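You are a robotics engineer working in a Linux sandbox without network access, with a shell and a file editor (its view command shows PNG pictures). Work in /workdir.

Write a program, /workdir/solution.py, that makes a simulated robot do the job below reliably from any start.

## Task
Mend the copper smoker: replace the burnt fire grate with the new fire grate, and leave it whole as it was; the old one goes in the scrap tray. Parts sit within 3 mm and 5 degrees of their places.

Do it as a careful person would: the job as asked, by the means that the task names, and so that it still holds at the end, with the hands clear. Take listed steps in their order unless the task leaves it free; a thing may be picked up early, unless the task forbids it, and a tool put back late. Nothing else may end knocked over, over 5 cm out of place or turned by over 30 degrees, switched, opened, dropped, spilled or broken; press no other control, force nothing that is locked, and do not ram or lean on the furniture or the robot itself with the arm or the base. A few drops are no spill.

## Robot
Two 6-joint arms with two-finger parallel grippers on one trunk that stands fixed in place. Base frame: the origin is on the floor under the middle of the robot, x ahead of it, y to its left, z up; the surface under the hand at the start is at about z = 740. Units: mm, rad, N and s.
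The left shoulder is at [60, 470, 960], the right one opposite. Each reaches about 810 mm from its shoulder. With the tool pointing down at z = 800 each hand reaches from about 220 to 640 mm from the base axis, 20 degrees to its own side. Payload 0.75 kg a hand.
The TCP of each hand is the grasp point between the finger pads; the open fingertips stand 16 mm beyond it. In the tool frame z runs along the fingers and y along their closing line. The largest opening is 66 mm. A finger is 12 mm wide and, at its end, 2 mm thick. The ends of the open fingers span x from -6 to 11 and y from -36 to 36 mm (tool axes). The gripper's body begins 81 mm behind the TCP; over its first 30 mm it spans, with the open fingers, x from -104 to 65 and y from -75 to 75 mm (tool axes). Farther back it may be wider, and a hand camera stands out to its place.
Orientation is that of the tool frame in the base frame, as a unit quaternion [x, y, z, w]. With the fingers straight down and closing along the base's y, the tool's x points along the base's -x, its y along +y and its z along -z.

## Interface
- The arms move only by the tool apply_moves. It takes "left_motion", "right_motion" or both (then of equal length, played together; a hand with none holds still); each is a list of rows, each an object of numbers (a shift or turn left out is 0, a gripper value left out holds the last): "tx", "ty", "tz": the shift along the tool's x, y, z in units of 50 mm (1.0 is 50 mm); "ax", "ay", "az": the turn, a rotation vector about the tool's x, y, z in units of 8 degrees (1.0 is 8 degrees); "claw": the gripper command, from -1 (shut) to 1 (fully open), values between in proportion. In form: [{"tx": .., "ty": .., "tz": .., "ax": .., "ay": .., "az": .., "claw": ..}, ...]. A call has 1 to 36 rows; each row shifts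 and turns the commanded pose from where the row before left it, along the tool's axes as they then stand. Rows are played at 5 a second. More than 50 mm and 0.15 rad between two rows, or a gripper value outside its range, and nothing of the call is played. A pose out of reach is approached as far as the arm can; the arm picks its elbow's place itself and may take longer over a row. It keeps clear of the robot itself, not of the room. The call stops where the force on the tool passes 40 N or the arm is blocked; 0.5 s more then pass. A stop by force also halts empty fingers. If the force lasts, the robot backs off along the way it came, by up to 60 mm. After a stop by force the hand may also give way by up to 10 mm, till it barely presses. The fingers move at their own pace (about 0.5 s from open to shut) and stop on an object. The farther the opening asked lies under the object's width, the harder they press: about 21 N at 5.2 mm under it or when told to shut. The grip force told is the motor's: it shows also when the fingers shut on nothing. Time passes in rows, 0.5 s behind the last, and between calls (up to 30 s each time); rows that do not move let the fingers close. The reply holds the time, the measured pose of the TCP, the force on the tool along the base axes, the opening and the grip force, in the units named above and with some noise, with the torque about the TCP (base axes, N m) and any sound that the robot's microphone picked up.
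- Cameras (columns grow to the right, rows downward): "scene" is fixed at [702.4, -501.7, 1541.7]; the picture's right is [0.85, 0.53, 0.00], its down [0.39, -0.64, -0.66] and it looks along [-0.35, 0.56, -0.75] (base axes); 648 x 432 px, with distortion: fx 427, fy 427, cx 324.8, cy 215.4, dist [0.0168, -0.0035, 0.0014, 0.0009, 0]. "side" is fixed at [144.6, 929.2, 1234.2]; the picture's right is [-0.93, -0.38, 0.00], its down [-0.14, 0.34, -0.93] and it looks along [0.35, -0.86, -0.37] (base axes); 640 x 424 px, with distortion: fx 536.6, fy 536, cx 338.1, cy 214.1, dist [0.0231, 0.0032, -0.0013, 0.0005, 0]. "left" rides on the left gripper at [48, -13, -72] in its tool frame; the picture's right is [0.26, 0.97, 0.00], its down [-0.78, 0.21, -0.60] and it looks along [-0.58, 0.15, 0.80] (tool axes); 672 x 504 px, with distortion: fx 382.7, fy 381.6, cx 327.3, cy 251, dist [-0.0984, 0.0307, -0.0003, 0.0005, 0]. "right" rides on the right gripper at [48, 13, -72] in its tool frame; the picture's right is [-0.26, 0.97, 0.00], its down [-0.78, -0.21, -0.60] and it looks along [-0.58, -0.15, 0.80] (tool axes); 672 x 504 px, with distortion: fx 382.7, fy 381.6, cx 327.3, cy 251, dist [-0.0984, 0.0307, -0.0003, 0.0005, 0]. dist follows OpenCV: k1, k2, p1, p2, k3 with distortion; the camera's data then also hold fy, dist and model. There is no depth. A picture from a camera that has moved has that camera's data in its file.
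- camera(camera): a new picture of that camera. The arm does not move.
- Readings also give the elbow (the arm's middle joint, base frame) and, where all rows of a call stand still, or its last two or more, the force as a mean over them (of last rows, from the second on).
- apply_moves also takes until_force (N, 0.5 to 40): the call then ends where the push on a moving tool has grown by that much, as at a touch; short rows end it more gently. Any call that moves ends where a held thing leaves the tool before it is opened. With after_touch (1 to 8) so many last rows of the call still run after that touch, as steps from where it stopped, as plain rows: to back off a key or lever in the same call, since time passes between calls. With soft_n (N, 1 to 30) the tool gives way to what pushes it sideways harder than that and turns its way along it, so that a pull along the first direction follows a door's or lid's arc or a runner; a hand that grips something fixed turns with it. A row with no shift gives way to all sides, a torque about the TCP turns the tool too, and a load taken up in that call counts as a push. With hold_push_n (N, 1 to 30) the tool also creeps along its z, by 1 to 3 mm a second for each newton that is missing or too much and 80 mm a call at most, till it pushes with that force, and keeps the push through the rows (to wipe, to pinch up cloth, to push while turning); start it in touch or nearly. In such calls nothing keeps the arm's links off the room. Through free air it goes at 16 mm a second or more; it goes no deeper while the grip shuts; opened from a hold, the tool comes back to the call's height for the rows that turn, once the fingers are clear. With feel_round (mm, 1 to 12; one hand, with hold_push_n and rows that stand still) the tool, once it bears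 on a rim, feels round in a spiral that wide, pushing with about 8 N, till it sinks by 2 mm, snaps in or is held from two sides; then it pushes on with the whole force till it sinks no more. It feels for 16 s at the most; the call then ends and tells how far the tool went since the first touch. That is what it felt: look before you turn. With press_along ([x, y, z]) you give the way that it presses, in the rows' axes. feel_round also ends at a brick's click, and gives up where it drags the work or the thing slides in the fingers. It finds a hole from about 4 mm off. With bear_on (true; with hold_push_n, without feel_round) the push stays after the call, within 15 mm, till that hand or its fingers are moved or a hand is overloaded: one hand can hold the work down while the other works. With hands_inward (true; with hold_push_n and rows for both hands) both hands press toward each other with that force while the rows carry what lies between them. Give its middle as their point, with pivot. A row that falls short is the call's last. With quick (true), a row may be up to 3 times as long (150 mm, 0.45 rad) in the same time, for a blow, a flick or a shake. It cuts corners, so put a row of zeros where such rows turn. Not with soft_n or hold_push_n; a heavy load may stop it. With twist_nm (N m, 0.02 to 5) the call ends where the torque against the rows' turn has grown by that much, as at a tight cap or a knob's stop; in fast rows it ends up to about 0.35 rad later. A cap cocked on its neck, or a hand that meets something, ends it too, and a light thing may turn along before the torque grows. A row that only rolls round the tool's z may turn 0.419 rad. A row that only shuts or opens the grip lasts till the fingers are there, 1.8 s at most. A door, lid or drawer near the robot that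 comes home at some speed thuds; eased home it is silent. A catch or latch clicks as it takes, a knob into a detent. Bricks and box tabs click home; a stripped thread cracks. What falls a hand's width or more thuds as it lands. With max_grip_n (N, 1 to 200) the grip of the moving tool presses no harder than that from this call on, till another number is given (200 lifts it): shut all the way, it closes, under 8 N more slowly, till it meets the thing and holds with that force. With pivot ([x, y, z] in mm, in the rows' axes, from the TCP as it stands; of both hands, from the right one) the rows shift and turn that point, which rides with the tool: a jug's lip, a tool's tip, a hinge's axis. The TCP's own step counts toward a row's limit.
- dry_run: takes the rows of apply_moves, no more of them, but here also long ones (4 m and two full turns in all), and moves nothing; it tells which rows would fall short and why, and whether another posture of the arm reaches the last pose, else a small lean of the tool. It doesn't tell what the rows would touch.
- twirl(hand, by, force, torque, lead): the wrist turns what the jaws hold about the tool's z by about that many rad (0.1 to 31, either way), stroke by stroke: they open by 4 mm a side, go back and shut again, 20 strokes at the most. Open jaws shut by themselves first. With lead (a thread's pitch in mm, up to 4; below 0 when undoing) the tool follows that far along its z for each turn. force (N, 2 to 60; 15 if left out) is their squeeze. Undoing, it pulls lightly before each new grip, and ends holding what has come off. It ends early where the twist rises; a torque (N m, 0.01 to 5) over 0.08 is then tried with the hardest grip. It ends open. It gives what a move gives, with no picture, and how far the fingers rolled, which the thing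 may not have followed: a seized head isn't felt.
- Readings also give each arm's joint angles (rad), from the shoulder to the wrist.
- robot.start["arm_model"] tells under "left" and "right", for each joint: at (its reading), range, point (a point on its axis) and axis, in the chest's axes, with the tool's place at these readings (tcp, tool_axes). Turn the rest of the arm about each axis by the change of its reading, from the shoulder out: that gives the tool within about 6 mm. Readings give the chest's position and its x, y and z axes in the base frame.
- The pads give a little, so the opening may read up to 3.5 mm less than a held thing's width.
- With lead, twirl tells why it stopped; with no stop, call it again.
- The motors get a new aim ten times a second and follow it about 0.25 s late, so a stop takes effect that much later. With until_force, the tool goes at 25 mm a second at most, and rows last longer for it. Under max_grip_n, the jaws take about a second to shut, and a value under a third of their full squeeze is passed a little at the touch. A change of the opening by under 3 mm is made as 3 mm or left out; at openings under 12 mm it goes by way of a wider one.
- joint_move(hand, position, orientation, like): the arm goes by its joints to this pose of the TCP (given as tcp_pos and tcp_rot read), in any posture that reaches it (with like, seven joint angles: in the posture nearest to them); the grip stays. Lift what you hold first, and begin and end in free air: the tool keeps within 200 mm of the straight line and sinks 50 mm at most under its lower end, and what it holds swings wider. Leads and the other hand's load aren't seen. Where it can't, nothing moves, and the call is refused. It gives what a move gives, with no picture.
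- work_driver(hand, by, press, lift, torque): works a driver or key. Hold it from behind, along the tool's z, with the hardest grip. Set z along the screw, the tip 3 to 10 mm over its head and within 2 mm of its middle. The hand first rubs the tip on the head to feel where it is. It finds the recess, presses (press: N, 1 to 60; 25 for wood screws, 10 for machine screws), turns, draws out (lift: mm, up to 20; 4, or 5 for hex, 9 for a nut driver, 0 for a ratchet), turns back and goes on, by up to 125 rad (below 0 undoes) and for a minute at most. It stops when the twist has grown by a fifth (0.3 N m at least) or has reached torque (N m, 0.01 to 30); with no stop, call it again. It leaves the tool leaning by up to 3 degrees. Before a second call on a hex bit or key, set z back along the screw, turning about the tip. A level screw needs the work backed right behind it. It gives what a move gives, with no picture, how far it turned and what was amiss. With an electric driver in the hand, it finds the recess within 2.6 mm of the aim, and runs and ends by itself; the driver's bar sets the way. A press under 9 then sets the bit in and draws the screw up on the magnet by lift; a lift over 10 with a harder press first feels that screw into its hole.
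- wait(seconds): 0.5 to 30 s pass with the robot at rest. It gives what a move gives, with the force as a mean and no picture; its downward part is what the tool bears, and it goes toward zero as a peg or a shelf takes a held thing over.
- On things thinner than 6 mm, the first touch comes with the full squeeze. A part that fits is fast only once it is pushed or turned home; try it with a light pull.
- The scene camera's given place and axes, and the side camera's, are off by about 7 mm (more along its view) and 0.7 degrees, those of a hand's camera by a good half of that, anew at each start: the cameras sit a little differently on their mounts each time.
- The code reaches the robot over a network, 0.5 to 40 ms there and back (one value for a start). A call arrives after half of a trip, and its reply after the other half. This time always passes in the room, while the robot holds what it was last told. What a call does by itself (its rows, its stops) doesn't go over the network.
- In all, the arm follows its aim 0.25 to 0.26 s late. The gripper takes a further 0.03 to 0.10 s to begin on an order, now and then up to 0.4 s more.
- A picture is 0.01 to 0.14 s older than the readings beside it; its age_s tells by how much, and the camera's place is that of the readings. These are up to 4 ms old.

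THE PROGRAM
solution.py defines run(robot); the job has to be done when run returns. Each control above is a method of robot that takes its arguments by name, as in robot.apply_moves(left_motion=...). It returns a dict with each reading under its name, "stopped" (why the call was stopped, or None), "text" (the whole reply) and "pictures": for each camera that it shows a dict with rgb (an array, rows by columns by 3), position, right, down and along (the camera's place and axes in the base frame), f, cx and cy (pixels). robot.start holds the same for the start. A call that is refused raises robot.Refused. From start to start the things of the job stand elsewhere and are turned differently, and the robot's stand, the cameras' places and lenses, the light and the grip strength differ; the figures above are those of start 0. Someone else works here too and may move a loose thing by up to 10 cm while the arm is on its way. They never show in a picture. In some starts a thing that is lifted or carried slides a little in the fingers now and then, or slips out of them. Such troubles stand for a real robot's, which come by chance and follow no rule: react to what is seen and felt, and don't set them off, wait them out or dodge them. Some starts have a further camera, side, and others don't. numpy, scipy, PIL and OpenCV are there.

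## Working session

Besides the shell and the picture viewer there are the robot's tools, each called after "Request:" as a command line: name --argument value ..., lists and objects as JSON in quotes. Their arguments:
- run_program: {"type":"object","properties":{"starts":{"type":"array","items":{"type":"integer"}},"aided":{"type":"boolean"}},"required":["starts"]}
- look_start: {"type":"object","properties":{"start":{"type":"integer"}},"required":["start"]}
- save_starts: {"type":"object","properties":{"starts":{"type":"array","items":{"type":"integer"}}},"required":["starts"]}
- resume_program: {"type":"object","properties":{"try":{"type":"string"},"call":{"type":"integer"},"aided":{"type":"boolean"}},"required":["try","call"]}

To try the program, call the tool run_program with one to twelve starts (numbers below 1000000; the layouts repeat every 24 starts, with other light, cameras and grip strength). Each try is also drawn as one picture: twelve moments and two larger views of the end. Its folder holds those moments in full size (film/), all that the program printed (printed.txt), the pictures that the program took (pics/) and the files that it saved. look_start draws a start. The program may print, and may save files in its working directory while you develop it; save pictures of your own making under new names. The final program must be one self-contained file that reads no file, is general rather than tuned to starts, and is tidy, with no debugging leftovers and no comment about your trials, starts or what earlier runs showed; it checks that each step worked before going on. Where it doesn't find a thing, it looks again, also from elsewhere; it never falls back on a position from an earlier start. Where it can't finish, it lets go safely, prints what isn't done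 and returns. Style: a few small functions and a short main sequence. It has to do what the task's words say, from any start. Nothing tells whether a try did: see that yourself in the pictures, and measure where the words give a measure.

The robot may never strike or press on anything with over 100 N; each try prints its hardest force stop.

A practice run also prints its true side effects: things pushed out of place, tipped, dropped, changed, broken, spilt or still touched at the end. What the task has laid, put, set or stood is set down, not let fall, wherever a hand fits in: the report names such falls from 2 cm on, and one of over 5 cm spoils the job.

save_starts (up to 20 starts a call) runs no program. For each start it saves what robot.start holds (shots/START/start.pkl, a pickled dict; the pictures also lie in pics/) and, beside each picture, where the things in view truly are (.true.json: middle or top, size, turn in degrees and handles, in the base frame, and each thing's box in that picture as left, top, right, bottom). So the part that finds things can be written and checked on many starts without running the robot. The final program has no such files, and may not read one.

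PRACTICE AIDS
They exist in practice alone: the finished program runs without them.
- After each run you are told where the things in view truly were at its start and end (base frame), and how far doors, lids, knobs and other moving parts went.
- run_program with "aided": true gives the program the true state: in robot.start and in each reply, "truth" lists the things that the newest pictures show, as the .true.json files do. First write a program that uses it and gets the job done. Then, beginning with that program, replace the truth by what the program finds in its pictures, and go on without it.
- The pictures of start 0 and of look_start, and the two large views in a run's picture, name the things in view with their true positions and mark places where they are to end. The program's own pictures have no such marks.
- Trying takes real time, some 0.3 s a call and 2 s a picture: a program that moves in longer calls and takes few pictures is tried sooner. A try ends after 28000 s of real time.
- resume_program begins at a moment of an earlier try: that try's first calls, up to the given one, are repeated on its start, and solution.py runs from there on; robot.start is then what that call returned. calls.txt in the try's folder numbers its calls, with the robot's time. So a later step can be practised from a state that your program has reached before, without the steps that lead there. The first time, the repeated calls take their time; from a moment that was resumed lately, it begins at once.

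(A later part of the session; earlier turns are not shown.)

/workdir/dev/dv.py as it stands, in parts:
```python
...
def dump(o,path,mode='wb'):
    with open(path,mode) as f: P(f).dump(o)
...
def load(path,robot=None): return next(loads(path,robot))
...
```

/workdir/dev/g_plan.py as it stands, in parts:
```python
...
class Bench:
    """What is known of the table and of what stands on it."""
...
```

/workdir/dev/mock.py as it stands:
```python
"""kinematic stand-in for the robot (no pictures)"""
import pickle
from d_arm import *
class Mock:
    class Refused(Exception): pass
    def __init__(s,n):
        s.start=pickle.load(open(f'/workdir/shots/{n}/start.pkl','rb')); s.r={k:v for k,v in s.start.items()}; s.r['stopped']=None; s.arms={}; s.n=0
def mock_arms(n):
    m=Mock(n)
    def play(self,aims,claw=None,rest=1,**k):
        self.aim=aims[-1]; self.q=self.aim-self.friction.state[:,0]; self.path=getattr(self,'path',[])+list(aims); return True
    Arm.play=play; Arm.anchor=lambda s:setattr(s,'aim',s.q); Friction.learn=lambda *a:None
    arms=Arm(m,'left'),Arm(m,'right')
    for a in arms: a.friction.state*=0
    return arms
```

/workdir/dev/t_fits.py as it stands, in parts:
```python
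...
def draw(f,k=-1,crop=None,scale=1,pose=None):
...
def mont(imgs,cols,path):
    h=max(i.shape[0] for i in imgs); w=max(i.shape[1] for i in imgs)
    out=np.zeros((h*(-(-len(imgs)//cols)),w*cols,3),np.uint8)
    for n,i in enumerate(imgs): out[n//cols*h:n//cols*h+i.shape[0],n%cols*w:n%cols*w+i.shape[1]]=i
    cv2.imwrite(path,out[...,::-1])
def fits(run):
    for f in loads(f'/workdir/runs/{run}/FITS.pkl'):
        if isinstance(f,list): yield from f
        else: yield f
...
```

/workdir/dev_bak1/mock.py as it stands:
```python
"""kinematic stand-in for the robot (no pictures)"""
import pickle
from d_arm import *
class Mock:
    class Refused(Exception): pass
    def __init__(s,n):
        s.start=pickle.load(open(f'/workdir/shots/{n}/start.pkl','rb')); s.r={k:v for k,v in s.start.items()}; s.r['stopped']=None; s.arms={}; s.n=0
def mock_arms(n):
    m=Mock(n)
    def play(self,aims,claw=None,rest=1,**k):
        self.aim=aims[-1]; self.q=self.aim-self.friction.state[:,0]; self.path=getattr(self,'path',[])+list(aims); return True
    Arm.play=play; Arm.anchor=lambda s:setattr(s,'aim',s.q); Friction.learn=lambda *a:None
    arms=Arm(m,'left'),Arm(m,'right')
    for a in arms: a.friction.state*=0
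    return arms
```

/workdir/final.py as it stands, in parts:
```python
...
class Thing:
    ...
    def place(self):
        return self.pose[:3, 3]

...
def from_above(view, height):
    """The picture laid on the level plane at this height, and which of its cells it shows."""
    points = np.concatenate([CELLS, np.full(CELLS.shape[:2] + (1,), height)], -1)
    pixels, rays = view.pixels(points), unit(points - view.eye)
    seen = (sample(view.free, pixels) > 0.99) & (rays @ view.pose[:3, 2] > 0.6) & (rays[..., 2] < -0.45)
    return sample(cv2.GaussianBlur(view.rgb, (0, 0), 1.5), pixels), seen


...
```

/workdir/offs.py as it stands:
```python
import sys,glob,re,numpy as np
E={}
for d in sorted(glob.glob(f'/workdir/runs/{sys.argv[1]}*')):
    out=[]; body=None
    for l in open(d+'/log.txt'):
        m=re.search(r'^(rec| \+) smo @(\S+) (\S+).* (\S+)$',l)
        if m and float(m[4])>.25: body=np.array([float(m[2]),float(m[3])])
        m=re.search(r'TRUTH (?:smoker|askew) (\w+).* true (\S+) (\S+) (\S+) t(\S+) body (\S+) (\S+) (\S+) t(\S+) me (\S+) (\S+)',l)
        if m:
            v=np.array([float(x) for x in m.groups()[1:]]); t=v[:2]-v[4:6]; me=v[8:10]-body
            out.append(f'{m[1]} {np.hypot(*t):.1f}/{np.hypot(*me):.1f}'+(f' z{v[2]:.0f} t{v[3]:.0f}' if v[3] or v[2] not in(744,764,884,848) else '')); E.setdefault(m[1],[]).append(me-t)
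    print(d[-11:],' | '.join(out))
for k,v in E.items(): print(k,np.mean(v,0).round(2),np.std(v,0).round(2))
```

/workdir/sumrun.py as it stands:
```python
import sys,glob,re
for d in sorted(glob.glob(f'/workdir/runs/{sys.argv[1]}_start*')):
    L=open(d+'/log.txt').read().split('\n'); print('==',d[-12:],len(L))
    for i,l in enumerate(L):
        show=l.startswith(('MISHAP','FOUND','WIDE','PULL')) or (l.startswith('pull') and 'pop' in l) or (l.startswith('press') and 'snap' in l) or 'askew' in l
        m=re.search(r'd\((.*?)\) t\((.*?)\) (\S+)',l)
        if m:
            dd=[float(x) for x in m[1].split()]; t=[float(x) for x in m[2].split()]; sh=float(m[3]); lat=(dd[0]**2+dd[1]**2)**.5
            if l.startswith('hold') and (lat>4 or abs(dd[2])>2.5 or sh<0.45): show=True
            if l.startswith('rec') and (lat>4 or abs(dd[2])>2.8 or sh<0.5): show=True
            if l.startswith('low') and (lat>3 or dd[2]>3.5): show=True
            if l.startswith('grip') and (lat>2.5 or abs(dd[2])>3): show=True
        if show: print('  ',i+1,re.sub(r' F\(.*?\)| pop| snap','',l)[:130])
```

```bash
cd /workdir; cat dev/c_cal.py; python3 sumrun.py 038 | head -60; python3 offs.py 038
```

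```text
from itertools import combinations
from scipy.sparse import coo_matrix
from scipy.sparse.csgraph import connected_components
from b_see import *


# ---------------------------------------------------------------- calibration


class Build:
    """How an arm truly is: joint offsets, sag under its weight and the camera's seat."""
    SPREAD = np.r_[np.radians([1, 1.5, 1.5, 3, 3, 3]), [0.3] * 3, np.radians([0.3] * 3), np.radians([1, 1]), 2]

    def __init__(self, chain, mount):
        self.chain, self.seat, self.error = chain, mount, np.zeros(len(self.SPREAD))

    def offsets(self, q, error):
        jacobian = self.chain.forward(q)[1]
        levers = jacobian[2, 1:3] / 500
        return error[:6] + np.r_[0, error[12:14] * levers, 0, 0, 0]

    def tool(self, q, error=None):
        error = self.error if error is None else error
        return shifted(self.chain.forward(q + self.offsets(q, error))[0], UP * error[14])

    def mount(self, error=None):
        return nudged(np.eye(4), (self.error if error is None else error)[6:12]) @ self.seat

    def camera(self, q, error=None):
        return self.tool(q, error) @ self.mount(error)

    def camera_slopes(self, q):
        here = self.camera(q)
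        return np.transpose([gap(self.camera(q, self.error + d), here) / d.sum()
                             for d in np.diag(self.SPREAD * 1e-3)])


def features(view):
    """SIFT features, as directions and codes; faint ones, as on the table, are brought out first."""
    grey = np.log(cv2.GaussianBlur(cv2.cvtColor(view.rgb, cv2.COLOR_RGB2GRAY).astype(np.float32), (0, 0), 0.7) + 10)
    detail = grey - cv2.GaussianBlur(grey, (0, 0), 12)
    image = np.uint8(np.clip(128 + 100 * detail / (cv2.GaussianBlur(detail ** 2, (0, 0), 14) + 4e-4) ** 0.35, 0, 255))
    keys, codes = cv2.SIFT_create(2000, contrastThreshold=0.015, edgeThreshold=12).detectAndCompute(image, np.uint8(view.free))
    return view.flat(np.array([k.pt for k in keys]) - 0.25), np.sqrt(codes / codes.sum(1, keepdims=True))


def matches(a, b, slack):
    """Index pairs of the features that two views share, at most `slack` pixels from where the poses allow."""
    rays_a, rays_b = (np.float32(unit(v.spots @ v.pose[:3, :3].T)) for v in (a, b))
    likeness = a.codes @ b.codes.T * (np.abs(np.float32(unit(np.cross(rays_a, b.eye - a.eye))) @ rays_b.T) < slack / 380)
    best = likeness.argmax(1)
    second, first = np.sqrt(np.maximum(2 - 2 * np.partition(likeness, -2, axis=1)[:, -2:], 0)).T
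    i = np.flatnonzero((first < np.minimum(0.75 * second, 0.42)) & (likeness.argmax(0)[best] == np.arange(len(best))))
    if slack > 5 and len(i) >= 10:
        keep = cv2.findEssentialMat(a.spots[i, :2], b.spots[best[i], :2], np.eye(3), cv2.USAC_FAST, 0.999, 0.002)[1]
        i = i[:0] if keep is None else i[keep[:, 0] > 0]
    return [(k, best[k]) for k in i] if len(i) >= 10 else []


def landmarks(views, own, cross):
    """Points seen in several views: their places, and for each sighting the view, point and direction.

    `own` is the slack between views of one arm, `cross` that between the arms."""
    first = np.cumsum([0] + [len(v.spots) for v in views])
    links = np.array([(first[i] + m, first[j] + n) for (i, a), (j, b) in combinations(enumerate(views), 2)
                      if a.build is b.build or cross for m, n in matches(a, b, own if a.build is b.build else cross)])
    label = connected_components(coo_matrix((np.ones(len(links)), links.T), (first[-1],) * 2), directed=False)[1]
    seen_by = np.repeat(np.arange(len(views)), np.diff(first))
    spots = np.vstack([v.spots for v in views])
    poses = np.array([v.pose for v in views])
    rays = unit(np.einsum("nij,nj->ni", poses[seen_by, :3, :3], spots))
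    places, sightings = [], []
    for track in np.flatnonzero(np.bincount(label) >= 3):
        k = np.flatnonzero(label == track)
        k = k[np.unique(seen_by[k], return_index=True)[1]]
        eyes = poses[seen_by[k], :3, 3]
        across = np.eye(3) - rays[k, :, None] * rays[k, None, :]
        if len(k) < 3 or np.linalg.eigvalsh(across.mean(0))[0] < 0.003:
            continue
        place = np.linalg.solve(across.sum(0), np.einsum("nij,nj->i", across, eyes))
        slack = own if len({views[n].build for n in seen_by[k]}) == 1 else cross
        if place[2] > TABLE - 80 and np.linalg.norm(unit(place - eyes) - rays[k], axis=1).max() < slack / 380:
            sightings += [(seen_by[n], len(places), *spots[n, :2]) for n in k]
            places.append(place)
    sightings = np.array(sightings)
    return np.array(places), sightings[:, 0].astype(int), sightings[:, 1].astype(int), sightings[:, 2:]


def on_table(places):
    """Which landmarks lie in the widest level plane near the table's height."""
    near = np.abs(places[:, 2] - TABLE) < 20
    area = near / (np.linalg.norm(places[:, None] - places, axis=2) < 40).sum(1)
    a, b, c = places[np.random.default_rng(0).choice(len(places), (3, 3000), p=area / area.sum())]
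    normals = unit(np.cross(b - a, c - a))
    inside = np.abs(normals @ places.T - (normals * a).sum(1)[:, None]) < 1.5
    return inside[np.argmax(inside @ area * (np.abs(normals[:, 2]) > 0.9995))] & near


def adjust(views, builds, own, cross):
    """Bundle adjustment of the arms' errors on the landmarks, which it returns."""
    places, by, of, seen = landmarks(views, own, cross)
    n, size = len(views), len(Build.SPREAD)
    play = np.zeros((n, 6))
    spread = np.r_[np.tile(Build.SPREAD, len(builds)), np.tile([0.4] * 3 + [0.001] * 3, n)]
    flush = np.zeros(len(places), bool)
    for sweep in range(24):
        if sweep in (0, 3, 8):
            chain = np.zeros((6 * n, len(spread)))
            chain[:, size * len(builds):] = np.eye(6 * n)
            for i, view in enumerate(views):
                k = builds.index(view.build) * size
                chain[6 * i:6 * i + 6, k:k + size] = view.build.camera_slopes(view.q)
        if sweep in (12, 16, 20):
            flush = on_table(places)
        poses = np.array([nudged(v.build.camera(v.q), p) for v, p in zip(views, play)])
        reach, axes = places[of] - poses[by, :3, 3], poses[by, :3, :3]
        local = np.einsum("ni,nij->nj", reach, axes)
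        miss = (local[:, :2] / local[:, 2:] - seen) * 380
        weight = 1 / np.sqrt(1 + (miss ** 2).sum(1) / max(0.4, min(max(own, cross) / 2, 15) * 0.75 ** sweep) ** 2) / 0.4
        slope = np.concatenate([np.tile(np.eye(2), (len(of), 1, 1)), -local[:, :2, None] / local[:, 2:, None]], 2)
        d_place = slope @ axes.transpose(0, 2, 1) * (380 * weight / local[:, 2])[:, None, None]
        d_pose = np.zeros((len(of), 2, n, 6))
        d_pose[np.arange(len(of)), :, by] = np.concatenate([-d_place, np.cross(d_place, reach[:, None])], 2)
        d_pose, error = d_pose.reshape(len(of), 2, -1), miss * weight[:, None]
        alone, mixed, pull = np.tile(np.eye(3) * 1e-5, (len(places), 1, 1)), np.zeros((len(places), 3, 6 * n)), np.zeros_like(places)
        np.add.at(alone, of, d_place.transpose(0, 2, 1) @ d_place)
        np.add.at(mixed, of, d_place.transpose(0, 2, 1) @ d_pose)
        np.add.at(pull, of, np.einsum("nij,ni->nj", d_place, error))
        alone[flush, 2, 2] += 2
        pull[flush, 2] += 2 * (places[flush, 2] - TABLE)
        follow, drift = np.linalg.solve(alone, mixed), np.linalg.solve(alone, pull[..., None])[..., 0]
        d_pose, mixed = d_pose.reshape(-1, 6 * n), mixed.reshape(-1, 6 * n)
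        stiffness = d_pose.T @ d_pose - mixed.T @ follow.reshape(-1, 6 * n)
        force = d_pose.T @ error.ravel() - mixed.T @ drift.ravel()
        state = np.r_[np.concatenate([b.error for b in builds]), play.ravel()]
        step = -np.linalg.solve(chain.T @ stiffness @ chain + np.diag(spread ** -2.0), chain.T @ force + state / spread ** 2)
        for k, build in enumerate(builds):
            build.error = build.error + step[k * size:(k + 1) * size]
        play += step[size * len(builds):].reshape(n, 6)
        places -= drift + follow @ (chain @ step)
    for view, p in zip(views, play):
        view.pose = nudged(view.build.camera(view.q), p)
    return places


def calibrate(views, builds):
    """Learns the arms' errors from their views: each arm by itself, then both together. Returns the landmarks."""
    for view in views:
        view.spots, view.codes = features(view)
    for own, cross in ((60, 0), (2.5, 35), (2, 2.5)):
        places = adjust(views, builds, own, cross)
    return places
== /038_start52 234
   9 pull fun @380.0 153.7 959.3 d(-0.2 0.5 1.7) t(0.0 -0.0) 24.10 n66
   39 hold fue @301.3 582.5 778.5 d(0.0 0.0 -6.8) t(0.1 -0.1) 0.80 n113 
   52 MISHAP the liner slipped out of the fingers smo
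   53 rec lin @377.3 157.1 762.8 d(0.5 -4.3 -1.2) t(-0.0 0.0) 0.80
   55 FOUND askew lin n138  true 370.0 158.0 764.0 t0 body 370.5 160.6 740.0 t0 me 377.3 157.1 762.8
   77 hold bur @379.5 155.8 863.0 d(5.5 -4.6 -3.1) t(-1.0 0.9) 0.54 n169 
   85 rec bur @300.0 3.4 740.3 d(-0.4 2.1 3.3) t(0.1 0.0) 0.76
   108 rec smo @380.1 158.0 740.0 d(3.7 -0.4 0.0) t(-0.0 -0.0) 0.10
   112 rec smo @377.9 158.9 740.0 d(1.5 0.6 0.0) t(-0.0 0.0) 0.29
   142 rec lin @378.7 159.7 763.1 d(1.4 0.6 -3.0) t(0.0 0.0) 0.75
   151 hold fue @279.9 92.9 892.8 d(-0.7 0.4 -6.9) t(0.7 -0.4) 0.77 n292 
   164 TRUTH askew fue n315  true 371.0 163.0 764.0 t0 body 370.5 160.6 740.0 t0 me 377.6 162.1 763.4
   193 hold spa @282.6 94.4 903.1 d(-0.1 0.1 -5.7) t(0.3 -0.6) 0.64 n366 
   221 rec smo @377.5 160.2 740.0 d(0.0 0.0 0.0) t(0.0 0.0) 0.00
   226 rec smo @377.5 160.2 740.0 d(0.0 0.0 0.0) t(0.0 0.0) 0.00
   230 press4.0 fun @377.1 159.3 846.6 d(-0.4 -0.9 106.6) t(0.2 0.3) 24.10 n427
== /038_start56 300
   11 pull fun @356.1 98.8 960.9 d(-0.1 -0.6 2.2) t(0.1 -0.1) 24.30 n68
   68 hold bur @353.2 105.5 867.0 d(3.9 -4.8 -2.5) t(-0.3 1.3) 0.65 n159 
   78 rec bur @284.7 -58.1 738.3 d(6.9 1.5 -2.0) t(0.0 -0.0) 0.08
   79 MISHAP the burnt grate is no longer under the hand smo
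   82 rec bur @283.8 -61.2 744.3 d(6.0 -1.6 4.1) t(0.0 -0.0) 0.07
   83 WIDE bur @267.0 -136.2 742.3 d(-10.8 -76.6 2.1) t(0.0 0.0) 0.58
   85 MISHAP the burnt grate has been moved smo
   123 rec smo @353.1 110.1 740.0 d(0.0 0.0 0.0) t(0.0 0.0) 0.00
   127 rec smo @352.8 108.5 740.0 d(-0.4 -1.6 0.0) t(-0.0 -0.0) 0.24
   128 low new @354.8 107.1 840.2 d(1.7 -3.0 2.7) t(-0.4 0.7) 12.60 n264 
   130 rec smo @352.7 109.4 740.0 d(-0.4 -0.7 0.0) t(-0.0 -0.0) 0.27
   131 low new @354.0 108.8 841.2 d(0.9 -1.3 3.7) t(-0.3 0.4) 12.60 n272 
   133 rec smo @352.7 109.1 740.0 d(-0.4 -1.0 0.0) t(-0.0 -0.0) 0.22
   134 low new @354.9 106.2 840.4 d(1.7 -3.9 2.9) t(-0.5 0.8) 12.60 n280 
   135 low new @357.8 107.7 836.5 d(4.7 -2.4 6.1) t(-0.7 0.9) 12.60 n281 
   136 hold new @365.9 259.0 892.8 d(-5.8 5.9 -2.5) t(3.4 -3.2) 0.63 n285 
   137 rec smo @348.5 117.3 740.0 d(-4.6 7.2 0.0) t(0.0 0.0) 0.62
   141 rec smo @348.5 117.3 740.0 d(0.0 0.0 0.0) t(0.0 0.0) 0.00
   145 rec smo @352.5 113.3 740.0 d(4.0 -4.0 0.0) t(0.0 0.0) 0.01
   147 low new @351.2 111.5 839.2 d(2.7 -5.8 9.0) t(-0.7 1.2) 12.60 n302 
   153 rec smo @347.7 115.8 740.0 d(0.0 0.0 0.0) t(0.0 0.0) 0.00
   157 rec smo @353.4 110.6 740.0 d(5.7 -5.3 0.0) t(-0.0 -0.0) 0.04
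   159 low new @352.6 109.2 838.9 d(4.9 -6.6 8.7) t(-1.1 1.4) 12.60 n318 
   165 rec smo @347.2 116.0 740.0 d(0.0 0.0 -0.0) t(0.0 0.0) 0.00
   169 rec smo @353.2 114.2 740.0 d(6.0 -1.8 -0.0) t(0.0 0.0) 0.06
   172 rec smo @347.2 116.0 740.0 d(0.0 0.0 -0.0) t(0.0 0.0) 0.00
   175 rec smo @353.4 110.2 740.0 d(6.2 -5.8 -0.0) t(0.0 0.0) 0.02
   177 low new @353.6 111.1 838.9 d(6.5 -4.8 8.4) t(-0.8 1.5) 12.60 n349 
   178 MISHAP the new grate does not go in smo
   180 hold new @452.2 539.0 778.7 d(-3.4 -1.8 -2.6) t(5.7 1.5) 0.43 n356 
   182 low new @454.6 540.8 744.7 d(-5.4 0.8 -3.3) t(0.4 -0.1) 12.60 n358 
   183 low new @456.7 540.4 738.5 d(-3.3 0.4 -1.5) t(0.3 0.1) 12.60 n359 
   184 rec new @450.0 538.7 741.0 d(-6.7 -1.7 1.0) t(-0.1 0.0) 0.65
   185 FOUND table new n364  true 460.0 534.0 740.0 t0 body 351.8 111.7 740.0 t0 me 450.0 538.7 741.0
   197 rec smo @348.2 115.3 740.0 d(1.0 1.0 0.0) t(0.0 0.0) 0.40
   217 rec smo @348.4 115.2 740.0 d(0.0 0.0 0.1) t(0.0 0.0) 0.00
   218 WIDE smo @246.7 -4.8 740.0 d(-101.6 -120.0 0.1) t(0.0 -0.0) 0.12
   287 rec smo @348.7 115.8 740.0 d(0.0 0.0 0.0) t(0.0 0.0) 0.00
   292 rec smo @348.7 115.8 740.0 d(0.0 0.0 0.0) t(0.0 0.0) 0.00
   296 press4.0 fun @347.2 116.4 847.3 d(-1.6 0.6 107.3) t(0.4 -0.2) 24.30 n535
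== /038_start57 275
   8 pull fun @447.3 103.2 960.2 d(-0.0 0.5 0.1) t(-0.3 0.3) 24.30 n65
038_start52 new 0.8/0.7 | lin 1.6/1.3 | fue 2.5/2.5 | fue 2.5/2.3 | spa 0.6/0.5 | fun 0.8/0.7
038_start56 new 1.1/1.5 | lin 1.2/1.0 | fue 2.3/1.0 | spa 1.2/0.1 | fun 0.4/0.8
038_start57 new 0.5/1.3 | lin 0.8/1.0 | fue 2.2/2.8 | fue 1.8/2.3 | spa 0.8/0.6 | fun 0.3/0.4
038_start58 new 1.3/0.6 | lin 0.2/0.3 | fue 0.2/0.7 | spa 1.3/0.9 | fun 1.3/0.6
038_start59 new 1.2/1.4 | lin 0.8/0.4 | fue 2.0/1.6 | spa 1.8/0.9 | fun 0.8/0.6
038_start60 
038_start61 new 0.2/1.0 | lin 0.9/0.8 | fue 2.8/1.3 | spa 0.8/0.4 | fun 0.8/0.7
038_start62 new 1.7/0.3 | lin 1.7/1.1 | fue 2.8/3.0 | fue 1.7/1.6 | spa 0.3/0.3
new [-0.57  0.34] [0.44 0.88]
lin [-0.27  0.17] [0.36 0.43]
fue [-0.53  0.16] [0.66 0.34]
spa [-0.41  0.14] [0.61 0.28]
fun [ 0.18 -0.02] [0.53 0.48]Exception ignored on flushing sys.stdout:
BrokenPipeError: [Errno 32] Broken pipe
```

```bash
cd /workdir; sed -n 105,200p runs/038_start56/log.txt; cat dev/t_fits.py
```

```text
hold new @388.5 -117.7 784.7 d(-0.6 -0.5 0.9) t(-0.1 -0.2) 0.78 F(-0.6 -0.4 -6.8) n217 
hold new @281.4 -61.6 785.2 d(0.0 -0.1 0.3) t(-0.2 0.0) 0.80 F(4.4 7.8 -2.5) n219 
low new @279.9 -59.6 774.7 d(-0.1 0.4 -0.3) t(-0.2 -0.2) 12.60 F(1.7 1.8 2.5) n220 
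low new @280.3 -60.0 747.8 d(0.3 -0.0 -0.2) t(0.1 -0.0) 12.60 F(0.7 1.8 4.0) n221 
low new @280.6 -60.4 740.2 d(0.6 -0.4 0.2) t(0.0 0.3) 12.60 F(0.9 1.5 7.0) n222 
rec new @280.3 -61.0 741.4 d(-0.3 -0.6 1.2) t(-0.0 -0.1) 0.75
TRUTH table new F(6.1 10.3 -0.5) n227  true 282.0 -64.0 740.0 t0 body 356.5 103.6 740.0 t0 me 280.3 -61.0 741.4
CK 227 smo
PLAN left 18 [353. 108. 744.] new
rec new @281.3 -60.9 740.2 d(1.0 0.1 -1.2) t(-0.2 0.0) 0.80
rec new @281.7 -61.2 738.7 d(0.5 -0.3 -1.5) t(-0.2 -0.1) 0.72
grip new @281.8 -60.5 738.4 d(0.1 0.7 -0.3) t(-0.3 -0.1) 12.60 F(1.1 -2.8 4.2) n239 
hold new @280.7 -56.6 778.9 d(-0.9 -0.9 0.1) t(0.2 -0.6) 0.77 F(-1.0 0.1 -6.2) n242 
hold new @371.7 250.8 899.4 d(-0.2 -0.2 0.1) t(-0.7 0.5) 0.64 F(7.3 -5.6 2.0) n244 
rec smo @353.1 110.1 740.0 d(0.3 1.7 0.1) t(0.0 0.0) 0.61
hold new @353.6 109.4 877.5 d(0.3 0.3 0.0) t(-0.3 0.4) 0.68 F(1.6 -0.3 3.9) n246 
low new @352.7 110.5 864.7 d(-0.4 0.4 -2.3) t(0.1 0.0) 12.60 F(-0.3 -2.2 3.1) n247 
hold new @350.3 114.9 864.7 d(-0.0 -0.0 0.0) t(0.6 -0.8) 0.69 F(-2.1 1.7 -6.0) n249 
rec smo @353.1 110.1 740.0 d(0.0 0.0 0.0) t(0.0 0.0) 0.00
low new @352.6 110.6 853.1 d(-0.5 0.5 -1.9) t(0.0 -0.2) 12.60 F(1.7 -0.4 4.1) n255 
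low new @352.5 111.2 846.8 d(-0.6 1.1 -2.7) t(0.2 -0.1) 12.60 F(0.3 -0.7 3.4) n256 
hold new @351.7 111.9 847.6 d(0.9 -1.6 -0.1) t(0.0 0.2) 0.72 F(2.3 -3.8 -4.3) n258 
rec smo @352.8 108.5 740.0 d(-0.4 -1.6 0.0) t(-0.0 -0.0) 0.24
low new @354.8 107.1 840.2 d(1.7 -3.0 2.7) t(-0.4 0.7) 12.60 F(-2.1 -0.4 6.2) n264 
hold new @352.7 112.8 848.2 d(-1.6 1.3 0.3) t(0.4 -0.4) 0.69 F(0.0 -0.1 -6.9) n266 
rec smo @352.7 109.4 740.0 d(-0.4 -0.7 0.0) t(-0.0 -0.0) 0.27
low new @354.0 108.8 841.2 d(0.9 -1.3 3.7) t(-0.3 0.4) 12.60 F(0.8 -2.1 9.2) n272 
hold new @352.6 111.8 847.7 d(1.1 0.5 0.1) t(-0.4 -0.1) 0.69 F(0.3 0.1 -6.4) n274 
rec smo @352.7 109.1 740.0 d(-0.4 -1.0 0.0) t(-0.0 -0.0) 0.22
low new @354.9 106.2 840.4 d(1.7 -3.9 2.9) t(-0.5 0.8) 12.60 F(1.7 -3.6 9.1) n280 
low new @357.8 107.7 836.5 d(4.7 -2.4 6.1) t(-0.7 0.9) 12.60 F(2.8 -3.2 8.8) n281 
hold new @365.9 259.0 892.8 d(-5.8 5.9 -2.5) t(3.4 -3.2) 0.63 F(8.3 -6.1 1.5) n285 
rec smo @348.5 117.3 740.0 d(-4.6 7.2 0.0) t(0.0 0.0) 0.62
hold new @348.5 119.6 871.6 d(-0.1 0.7 0.9) t(0.5 -1.0) 0.60 F(0.8 -0.8 3.5) n287 
low new @348.7 118.4 870.1 d(0.1 1.1 3.1) t(0.1 0.3) 12.60 F(6.6 -8.6 1.7) n288 
hold new @348.9 118.4 870.4 d(-0.3 0.1 0.4) t(-0.1 0.3) 0.68 F(6.6 -8.6 1.7) n289 
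rec smo @348.5 117.3 740.0 d(0.0 0.0 0.0) t(0.0 0.0) 0.00
low new @347.6 117.9 854.3 d(-0.9 0.6 -0.7) t(0.1 -0.0) 12.60 F(2.8 -1.3 4.0) n295 
low new @347.8 116.9 849.5 d(-0.8 -0.4 -0.0) t(-0.0 0.0) 12.60 F(1.2 -1.4 3.2) n296 
hold new @347.7 116.9 849.6 d(-0.1 0.1 0.2) t(-0.0 -0.0) 0.60 F(1.2 -1.4 3.2) n297 
rec smo @352.5 113.3 740.0 d(4.0 -4.0 0.0) t(0.0 0.0) 0.01
low new @348.0 116.0 840.3 d(-0.5 -1.3 2.8) t(-0.1 0.4) 12.60 F(0.6 -0.5 5.7) n301 
low new @351.2 111.5 839.2 d(2.7 -5.8 9.0) t(-0.7 1.2) 12.60 F(1.7 -2.6 12.2) n302 
hold new @222.2 145.3 896.5 d(-1.4 2.9 0.6) t(0.2 -0.7) 0.72 F(2.5 -7.7 0.5) n306 
rec smo @347.7 115.8 740.0 d(-0.8 -1.5 -0.0) t(0.0 0.0) 0.59
hold new @347.6 117.2 870.5 d(-0.2 0.2 0.4) t(0.7 -0.4) 0.70 F(0.3 -0.5 4.0) n308 
low new @346.8 117.8 866.0 d(-0.8 2.0 -1.0) t(0.4 -0.4) 12.60 F(7.7 -8.1 1.7) n309 
hold new @347.2 117.7 866.0 d(-0.0 0.0 0.0) t(0.4 -0.3) 0.72 F(7.7 -8.1 1.7) n310 
rec smo @347.7 115.8 740.0 d(0.0 0.0 0.0) t(0.0 0.0) 0.00
low new @347.9 117.2 853.9 d(0.3 1.4 -1.1) t(0.1 -0.0) 12.60 F(1.4 -1.3 3.4) n313 
low new @346.7 116.5 848.7 d(-0.9 0.6 -0.8) t(0.1 -0.1) 12.60 F(1.1 -0.3 3.7) n314 
hold new @347.7 115.9 847.6 d(0.4 -0.4 -0.8) t(0.2 -0.2) 0.70 F(1.1 -0.3 3.7) n315 
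rec smo @353.4 110.6 740.0 d(5.7 -5.3 0.0) t(-0.0 -0.0) 0.04
low new @349.7 115.1 840.2 d(2.0 -0.7 2.7) t(-0.3 0.4) 12.60 F(0.5 -2.7 8.4) n317 
low new @352.6 109.2 838.9 d(4.9 -6.6 8.7) t(-1.1 1.4) 12.60 F(4.8 -4.8 13.1) n318 
hold new @224.1 146.1 896.1 d(-0.3 2.3 0.5) t(-0.1 -0.8) 0.47 F(3.5 -8.6 1.5) n322 
rec smo @347.2 116.0 740.0 d(-0.5 0.1 0.0) t(0.0 0.0) 0.63
hold new @345.4 121.4 869.9 d(-2.2 2.3 0.4) t(1.2 -1.6) 0.68 F(0.9 -1.9 3.2) n324 
low new @345.7 116.6 866.2 d(-1.5 0.6 -0.8) t(0.2 -0.0) 12.60 F(7.5 -8.9 0.0) n325 
hold new @346.1 116.5 866.3 d(-0.1 0.1 0.1) t(0.2 -0.1) 0.69 F(7.5 -8.9 0.0) n326 
rec smo @347.2 116.0 740.0 d(0.0 0.0 -0.0) t(0.0 0.0) 0.00
low new @347.5 117.2 855.7 d(0.4 1.3 0.7) t(-0.2 -0.1) 12.60 F(1.1 -0.8 3.5) n328 
low new @348.0 118.5 849.1 d(0.8 2.6 -0.4) t(-0.1 -0.1) 12.60 F(0.7 -0.8 2.9) n329 
hold new @348.4 118.2 849.1 d(-0.1 0.1 0.1) t(-0.2 -0.1) 0.68 F(0.7 -0.8 2.9) n330 
rec smo @353.2 114.2 740.0 d(6.0 -1.8 -0.0) t(0.0 0.0) 0.06
low new @349.4 114.0 840.5 d(2.2 -2.0 3.0) t(-0.4 0.7) 12.60 F(1.0 -3.4 7.5) n332 
hold new @347.6 117.0 848.6 d(-1.3 -0.1 0.2) t(0.2 0.4) 0.62 F(-0.5 0.4 -6.7) n334 
rec smo @347.2 116.0 740.0 d(0.0 0.0 -0.0) t(0.0 0.0) 0.00
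low new @349.2 114.1 840.3 d(2.1 -1.9 2.8) t(-0.2 0.4) 12.60 F(2.9 -2.7 7.9) n340 
hold new @346.2 118.0 847.5 d(-1.2 0.2 0.2) t(0.7 -0.2) 0.71 F(-0.1 0.7 -6.3) n342 
rec smo @353.4 110.2 740.0 d(6.2 -5.8 -0.0) t(0.0 0.0) 0.02
low new @348.9 114.4 840.5 d(1.7 -1.5 3.0) t(-0.3 0.2) 12.60 F(2.2 -1.4 6.7) n348 
low new @353.6 111.1 838.9 d(6.5 -4.8 8.4) t(-0.8 1.5) 12.60 F(3.4 -5.1 10.8) n349 
MISHAP the new grate does not go in smo
hold new @352.7 116.6 866.5 d(0.6 -0.7 0.4) t(-0.4 0.6) 0.49 F(3.8 -4.9 2.2) n353 
hold new @452.2 539.0 778.7 d(-3.4 -1.8 -2.6) t(5.7 1.5) 0.43 F(0.5 -0.1 4.7) n356 
low new @457.5 539.2 768.1 d(-2.5 -0.8 -0.8) t(-0.1 -0.2) 12.60 F(9.0 2.9 -2.9) n357 
low new @454.6 540.8 744.7 d(-5.4 0.8 -3.3) t(0.4 -0.1) 12.60 F(1.8 -0.6 5.0) n358 
low new @456.7 540.4 738.5 d(-3.3 0.4 -1.5) t(0.3 0.1) 12.60 F(-0.8 -0.5 6.3) n359 
rec new @450.0 538.7 741.0 d(-6.7 -1.7 1.0) t(-0.1 0.0) 0.65
FOUND table new F(-9.6 -2.2 -1.5) n364  true 460.0 534.0 740.0 t0 body 351.8 111.7 740.0 t0 me 450.0 538.7 741.0
CK 364 smo
PLAN left 0 [347. 116. 744.] new
rec new @450.4 539.1 739.3 d(0.5 0.4 -1.7) t(-0.0 0.0) 0.68
rec new @450.1 538.8 741.3 d(-0.3 -0.4 2.0) t(-0.2 -0.0) 0.68
grip new @450.6 537.9 741.4 d(0.6 -0.8 0.1) t(-0.2 0.1) 12.60 F(-2.9 -0.6 1.8) n373 
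hold new @447.1 538.1 780.8 d(0.4 0.8 -0.5) t(0.5 -0.3) 0.70 F(-0.7 -0.4 -6.2) n376 
hold new @244.1 62.1 892.1 d(-0.2 -0.1 0.3) t(0.4 -0.2) 0.69 F(-4.9 10.6 -5.5) n379 
rec smo @347.2 114.3 740.0 d(0.0 -1.6 -0.0) t(0.0 0.0) 0.70
hold new @347.7 116.2 871.0 d(0.0 -0.0 0.0) t(0.3 -0.3) 0.76 F(3.6 -5.5 3.3) n381 
low new @347.8 116.1 866.8 d(0.6 1.7 -0.2) t(0.2 -0.3) 12.60 F(8.8 -10.4 3.1) n382 
hold new @347.8 116.2 866.7 d(-0.0 0.0 0.1) t(0.1 -0.3) 0.77 F(8.8 -10.4 3.1) n383 
rec smo @348.2 115.3 740.0 d(1.0 1.0 0.0) t(0.0 0.0) 0.40
low new @347.5 114.7 853.6 d(0.3 0.3 -1.4) t(-0.0 0.1) 12.60 F(7.6 -9.0 1.6) n385 
low new @347.3 113.9 848.5 d(0.1 -0.5 -1.0) t(-0.0 0.2) 12.60 F(0.7 -1.4 2.9) n386 
hold new @347.5 113.7 848.6 d(-0.1 0.0 -0.0) t(0.0 0.1) 0.78 F(0.7 -1.4 2.9) n387 
import sys; sys.path.insert(0,'/workdir/dev')
from h_job import *
from dv import *
def draw(f,k=-1,crop=None,scale=1,pose=None):
    tag,thing,p,share,views,others,line=f
    p=p if pose is None else pose
    v=views[k]; img=v.rgb.copy()
    pts,tan=thing.edges(p,v.eye,others,4)
    px=v.pixels(carry(p,pts)) if len(pts) else np.zeros((0,2))
    if crop:
        c=v.pixels(carry(p,[[0,0,thing.height*0.7]]))[0]; x0=int(np.clip(c[0]-crop/2,0,img.shape[1]-crop)); y0=int(np.clip(c[1]-crop/2,0,max(img.shape[0]-crop,0)))
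        img=img[y0:y0+crop,x0:x0+crop]
    else: x0=y0=0
    img=cv2.resize(img,None,fx=scale,fy=scale,interpolation=cv2.INTER_CUBIC)
    fr=sample(v.free,px) if len(px) else []
    for (x,y),q in zip(px,fr):
        if abs(x)<5000 and abs(y)<5000: cv2.circle(img,(int(round((x-x0+.5)*scale-.5)),int(round((y-y0+.5)*scale-.5))),1,(0,255,0) if q>.9 else (255,0,0),-1)
    cv2.putText(img,f'{line} {tag} {thing.name[:5]} {share:.2f}',(4,16),0,0.55,(255,255,0),2)
    return img
def mont(imgs,cols,path):
    h=max(i.shape[0] for i in imgs); w=max(i.shape[1] for i in imgs)
    out=np.zeros((h*(-(-len(imgs)//cols)),w*cols,3),np.uint8)
    for n,i in enumerate(imgs): out[n//cols*h:n//cols*h+i.shape[0],n%cols*w:n%cols*w+i.shape[1]]=i
    cv2.imwrite(path,out[...,::-1])
def fits(run):
    for f in loads(f'/workdir/runs/{run}/FITS.pkl'):
        if isinstance(f,list): yield from f
        else: yield f
def draw2(f,thing,p,k=-1,crop=260,scale=2.5):
    tag,th,_,share,views,others,line=f
    v=views[k]; img=v.rgb.copy()
    pts,tan=thing.edges(p,v.eye,others,3)
    found,ac,w=v.edges(carry(p,pts),tan@p[:3,:3].T,2,thing.copper); px=v.pixels(carry(p,pts)); m=((found-px)*ac).sum(1)
    c=px[sample(v.free,px)>.9].mean(0); x0=int(np.clip(c[0]-crop/2,0,img.shape[1]-crop)); y0=int(np.clip(c[1]-crop/2,0,max(img.shape[0]-crop,0)))
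    img=np.uint8(255*(img[y0:y0+crop,x0:x0+crop]/255)**0.7)
    img=cv2.resize(img,None,fx=scale,fy=scale,interpolation=cv2.INTER_CUBIC)
    for (x,y),q,ww,mm in zip(px,sample(v.free,px),w,m):
        if q>.9: cv2.circle(img,(int(round((x-x0+.5)*scale-.5)),int(round((y-y0+.5)*scale-.5))),1,(0,255,0) if ww>.5 and abs(mm)<1 else (255,0,255) if ww>.5 else (255,255,0),-1)
    cv2.putText(img,f'{line} {tag} {thing.name[:5]}',(4,16),0,0.55,(255,255,0),2)
    return img
```

```bash
cd /workdir; cat > /tmp/a.py <<'E'
from t_fits import *
F={f[-1]:f for f in fits('038_start56')}
ims=[]
for k in (119,126,127,137,144,145,193,199):
    if k in F: ims.append(draw(F[k],crop=330,scale=1.2))
mont(ims,4,'/workdir/v/m1.png'); print([k for k in F if 190<k<205])
E
./py /tmp/a.py
```

```text
[191, 192, 193, 194, 196, 197, 200, 201]
```

View /workdir/v/m1.png

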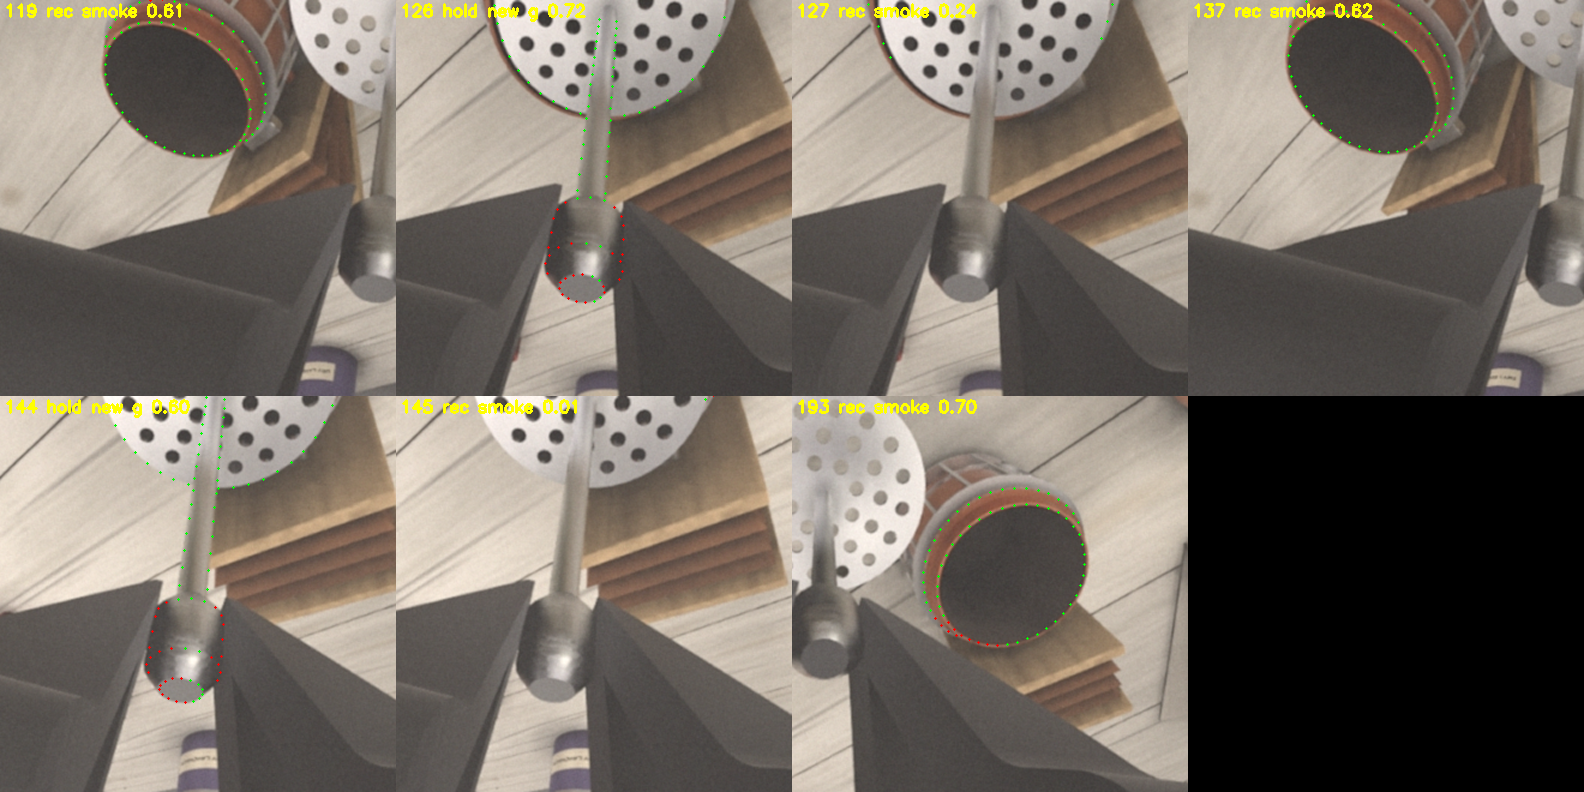

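```bash
cd /workdir; cat > /tmp/a.py <<'E'
import json,glob,numpy as np
for n in range(24):
    T={}
    for f in glob.glob(f'/workdir/shots/{n}/pics/*.true.json')+glob.glob(f'/workdir/shots/{n}/*.true.json'):
        d=json.load(open(f)); d=d if isinstance(d,list) else d.get('things',d.get('truth'))
        for t in d:
            if 'centre' in t: T[t['name']]=t
    s=T['copper smoker']; a=np.radians(s['yaw']); ax=np.array(s['centre'][:2])-33.5*np.array([np.cos(a),np.sin(a)])
    tr=[t for k,t in T.items() if 'tray' in k][0]; ng=T['new fire grate']
    oth=[(k[:10],[int(v) for v in t['centre'][:2]]) for k,t in T.items() if not any(w in k for w in('smoker','tray','grate','liner','cartr','screen'))]
    print(n,'smo',ax.round(),s['yaw'],'tray',tr['centre'][:2],tr['yaw'],'new',ng['centre'][:2],oth)
print(s,tr)
E
python3 /tmp/a.py; ls runs/*/survey2.pkl | tr '\n' ' '
```

```text
0 smo [416. 139.] -14.0 tray [436.0, -190.0] -81.0 new [640.0, 37.0] []
1 smo [438. 296.] -37.0 tray [488.0, -165.0] -54.0 new [363.0, 82.0] []
2 smo [333. 144.] 46.0 tray [384.0, -132.0] -77.0 new [577.0, 206.0] []
3 smo [372. 131.] -14.0 tray [540.0, -308.0] -73.0 new [388.0, -60.0] []
4 smo [372. 158.] 0.0 tray [434.0, -273.0] -98.0 new [424.0, -2.0] []
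5 smo [321. 148.] -51.0 tray [538.0, -242.0] -118.0 new [501.0, 194.0] []
6 smo [374. 153.] -38.0 tray [489.0, -317.0] -63.0 new [490.0, -107.0] []
7 smo [443. 212.] -8.0 tray [391.0, -290.0] -76.0 new [585.0, -100.0] []
runs/013_start0/survey2.pkl runs/013_start1/survey2.pkl runs/013_start10/survey2.pkl runs/013_start13/survey2.pkl runs/013_start15/survey2.pkl runs/013_start17/survey2.pkl runs/013_start18/survey2.pkl runs/013_start2/survey2.pkl runs/013_start22/survey2.pkl runs/013_start23/survey2.pkl runs/013_start5/survey2.pkl runs/013_start9/survey2.pkl runs/016_start24/survey2.pkl runs/016_start26/survey2.pkl runs/016_start27/survey2.pkl runs/016_start28/survey2.pkl runs/018_start24/survey2.pkl runs/018_start26/survey2.pkl runs/018_start27/survey2.pkl runs/018_start28/survey2.pkl runs/018_start29/survey2.pkl runs/018_start30/survey2.pkl runs/024_start24/survey2.pkl runs/024_start27/survey2.pkl runs/024_start28/survey2.pkl runs/024_start29/survey2.pkl runs/024_start30/survey2.pkl runs/024_start31/survey2.pkl runs/029_start40/survey2.pkl runs/029_start41/survey2.pkl runs/029_start42/survey2.pkl runs/029_start43/survey2.pkl runs/029_start44/survey2.pkl runs/029_start45/survey2.pkl runs/029_start46/survey2.pkl runs/029_start47/survey2.pkl runs/033_start48/survey2.pkl runs/033_start49/survey2.pkl runs/033_start50/survey2.pkl runs/033_start51/survey2.pkl runs/033_start52/survey2.pkl runs/033_start53/survey2.pkl runs/033_start54/survey2.pkl runs/033_start55/survey2.pkl runs/038_start52/survey2.pkl runs/038_start56/survey2.pkl runs/038_start57/survey2.pkl runs/038_start58/survey2.pkl runs/038_start59/survey2.pkl runs/038_start60/survey2.pkl runs/038_start61/survey2.pkl runs/038_start62/survey2.pkl Traceback (most recent call last):
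  File "/tmp/a.py", line 9, in <module>
    tr=[t for k,t in T.items() if 'tray' in k][0]; ng=T['new fire grate']
       ~~~~~~~~~~~~~~~~~~~~~~~~~~~~~~~~~~~~~~~^^^
IndexError: list index out of range
```

```bash
cd /workdir; mkdir -p lay; cat > dev/t_mk.py <<'E'
import sys,glob,time
from g_plan import *
from dv import *
from mock import mock_arms
runs={int(d.split('start')[1])%24:d for d in ['/workdir/runs/013_start15']+sorted(glob.glob('/workdir/runs/029_start*')+glob.glob('/workdir/runs/033_start*')+glob.glob('/workdir/runs/038_start*'))}
for n in map(int,sys.argv[1:]):
    V,pl,T=load(runs[n]+'/survey2.pkl')[:3]; t0=time.time()
    b=Bench([None,None],V,pl); b.arms=b.busy=None
    A=[from_above(v,TABLE) for v in V]; im=np.ma.median(np.ma.array([a[0] for a in A],mask=[np.repeat(~a[1][...,None],3,2) for a in A]),axis=0).filled(0).astype(np.uint8)
    dump((b,im,pl,T,runs[n]),f'/workdir/lay/{n}.pkl')
    print(n,'smo',b.body.place[:2].round(),round(np.degrees(b.bellows)),'tray',b.tray[:2,3].round(),round(np.degrees(np.arctan2(b.tray[1,0],b.tray[0,0]))),'new',b.new.place[:2].round(),len(b.marks),round(time.time()-t0),flush=True)
E
cd dev; (../py t_mk.py $(seq 0 11) > /tmp/o1 2>&1 &  ../py t_mk.py $(seq 12 23) > /tmp/o2 2>&1; wait); cat /tmp/o1 /tmp/o2
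```

```text
0 smo [413. 140.] -13 tray [ 436. -188.] 10 new [638.  40.] 273 19
1 smo [438. 293.] -17 tray [ 488. -168.] 35 new [363.  80.] 173 18
2 smo [336. 147.] 40 tray [ 392. -128.] 15 new [582. 211.] 104 16
3 smo [373. 130.] -13 tray [ 544. -308.] 15 new [390. -61.] 313 17
4 smo [380. 157.] -2 tray [ 444. -272.] 170 new [431.  -3.] 225 18
5 smo [320. 145.] -49 tray [ 540. -248.] 150 new [499. 191.] 188 17
6 smo [372. 153.] -33 tray [ 488. -320.] 25 new [ 488. -109.] 296 18
7 smo [438. 215.] 4 tray [ 388. -288.] 15 new [582. -96.] 318 18
8 smo [356. 104.] -1 tray [ 536. -268.] 0 new [ 388. -119.] 278 18
9 smo [449. 104.] -26 tray [ 464. -272.] 170 new [ 421. -105.] 335 18
10 smo [497.  98.] -14 tray [ 448. -272.] 175 new [312. -31.] 292 19
11 smo [436.  98.] -20 tray [ 408. -228.] 15 new [457. -60.] 272 17
12 smo [422.  85.] -40 tray [ 516. -168.] 155 new [615.  28.] 137 19
13 smo [341. 228.] -20 tray [ 484. -268.] 165 new [362.  -8.] 417 18
14 smo [413. 111.] 17 tray [ 500. -256.] 5 new [ 392. -101.] 328 16
15 smo [393.  50.] 12 tray [ 452. -400.] 0 new [ 534. -164.] 386 17
16 smo [422. 120.] -18 tray [ 416. -340.] 25 new [571. -77.] 180 17
17 smo [344. 150.] -7 tray [ 388. -148.] 175 new [255.  -8.] 123 17
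18 smo [416. 227.] -11 tray [416. -20.] 100 new [600.  37.] 272 18
19 smo [339. 126.] -4 tray [ 396. -236.] 165 new [364.  -0.] 476 18
20 smo [415. 100.] -37 tray [ 512. -352.] 15 new [611. -37.] 305 19
21 smo [420. 220.] 7 tray [ 400. -152.] 145 new [481.  64.] 218 18
22 smo [308. 154.] -70 tray [ 368. -188.] 165 new [558.  -8.] 578 19
23 smo [395.  54.] 1 tray [ 464. -356.] 10 new [ 438. -155.] 310 18
```

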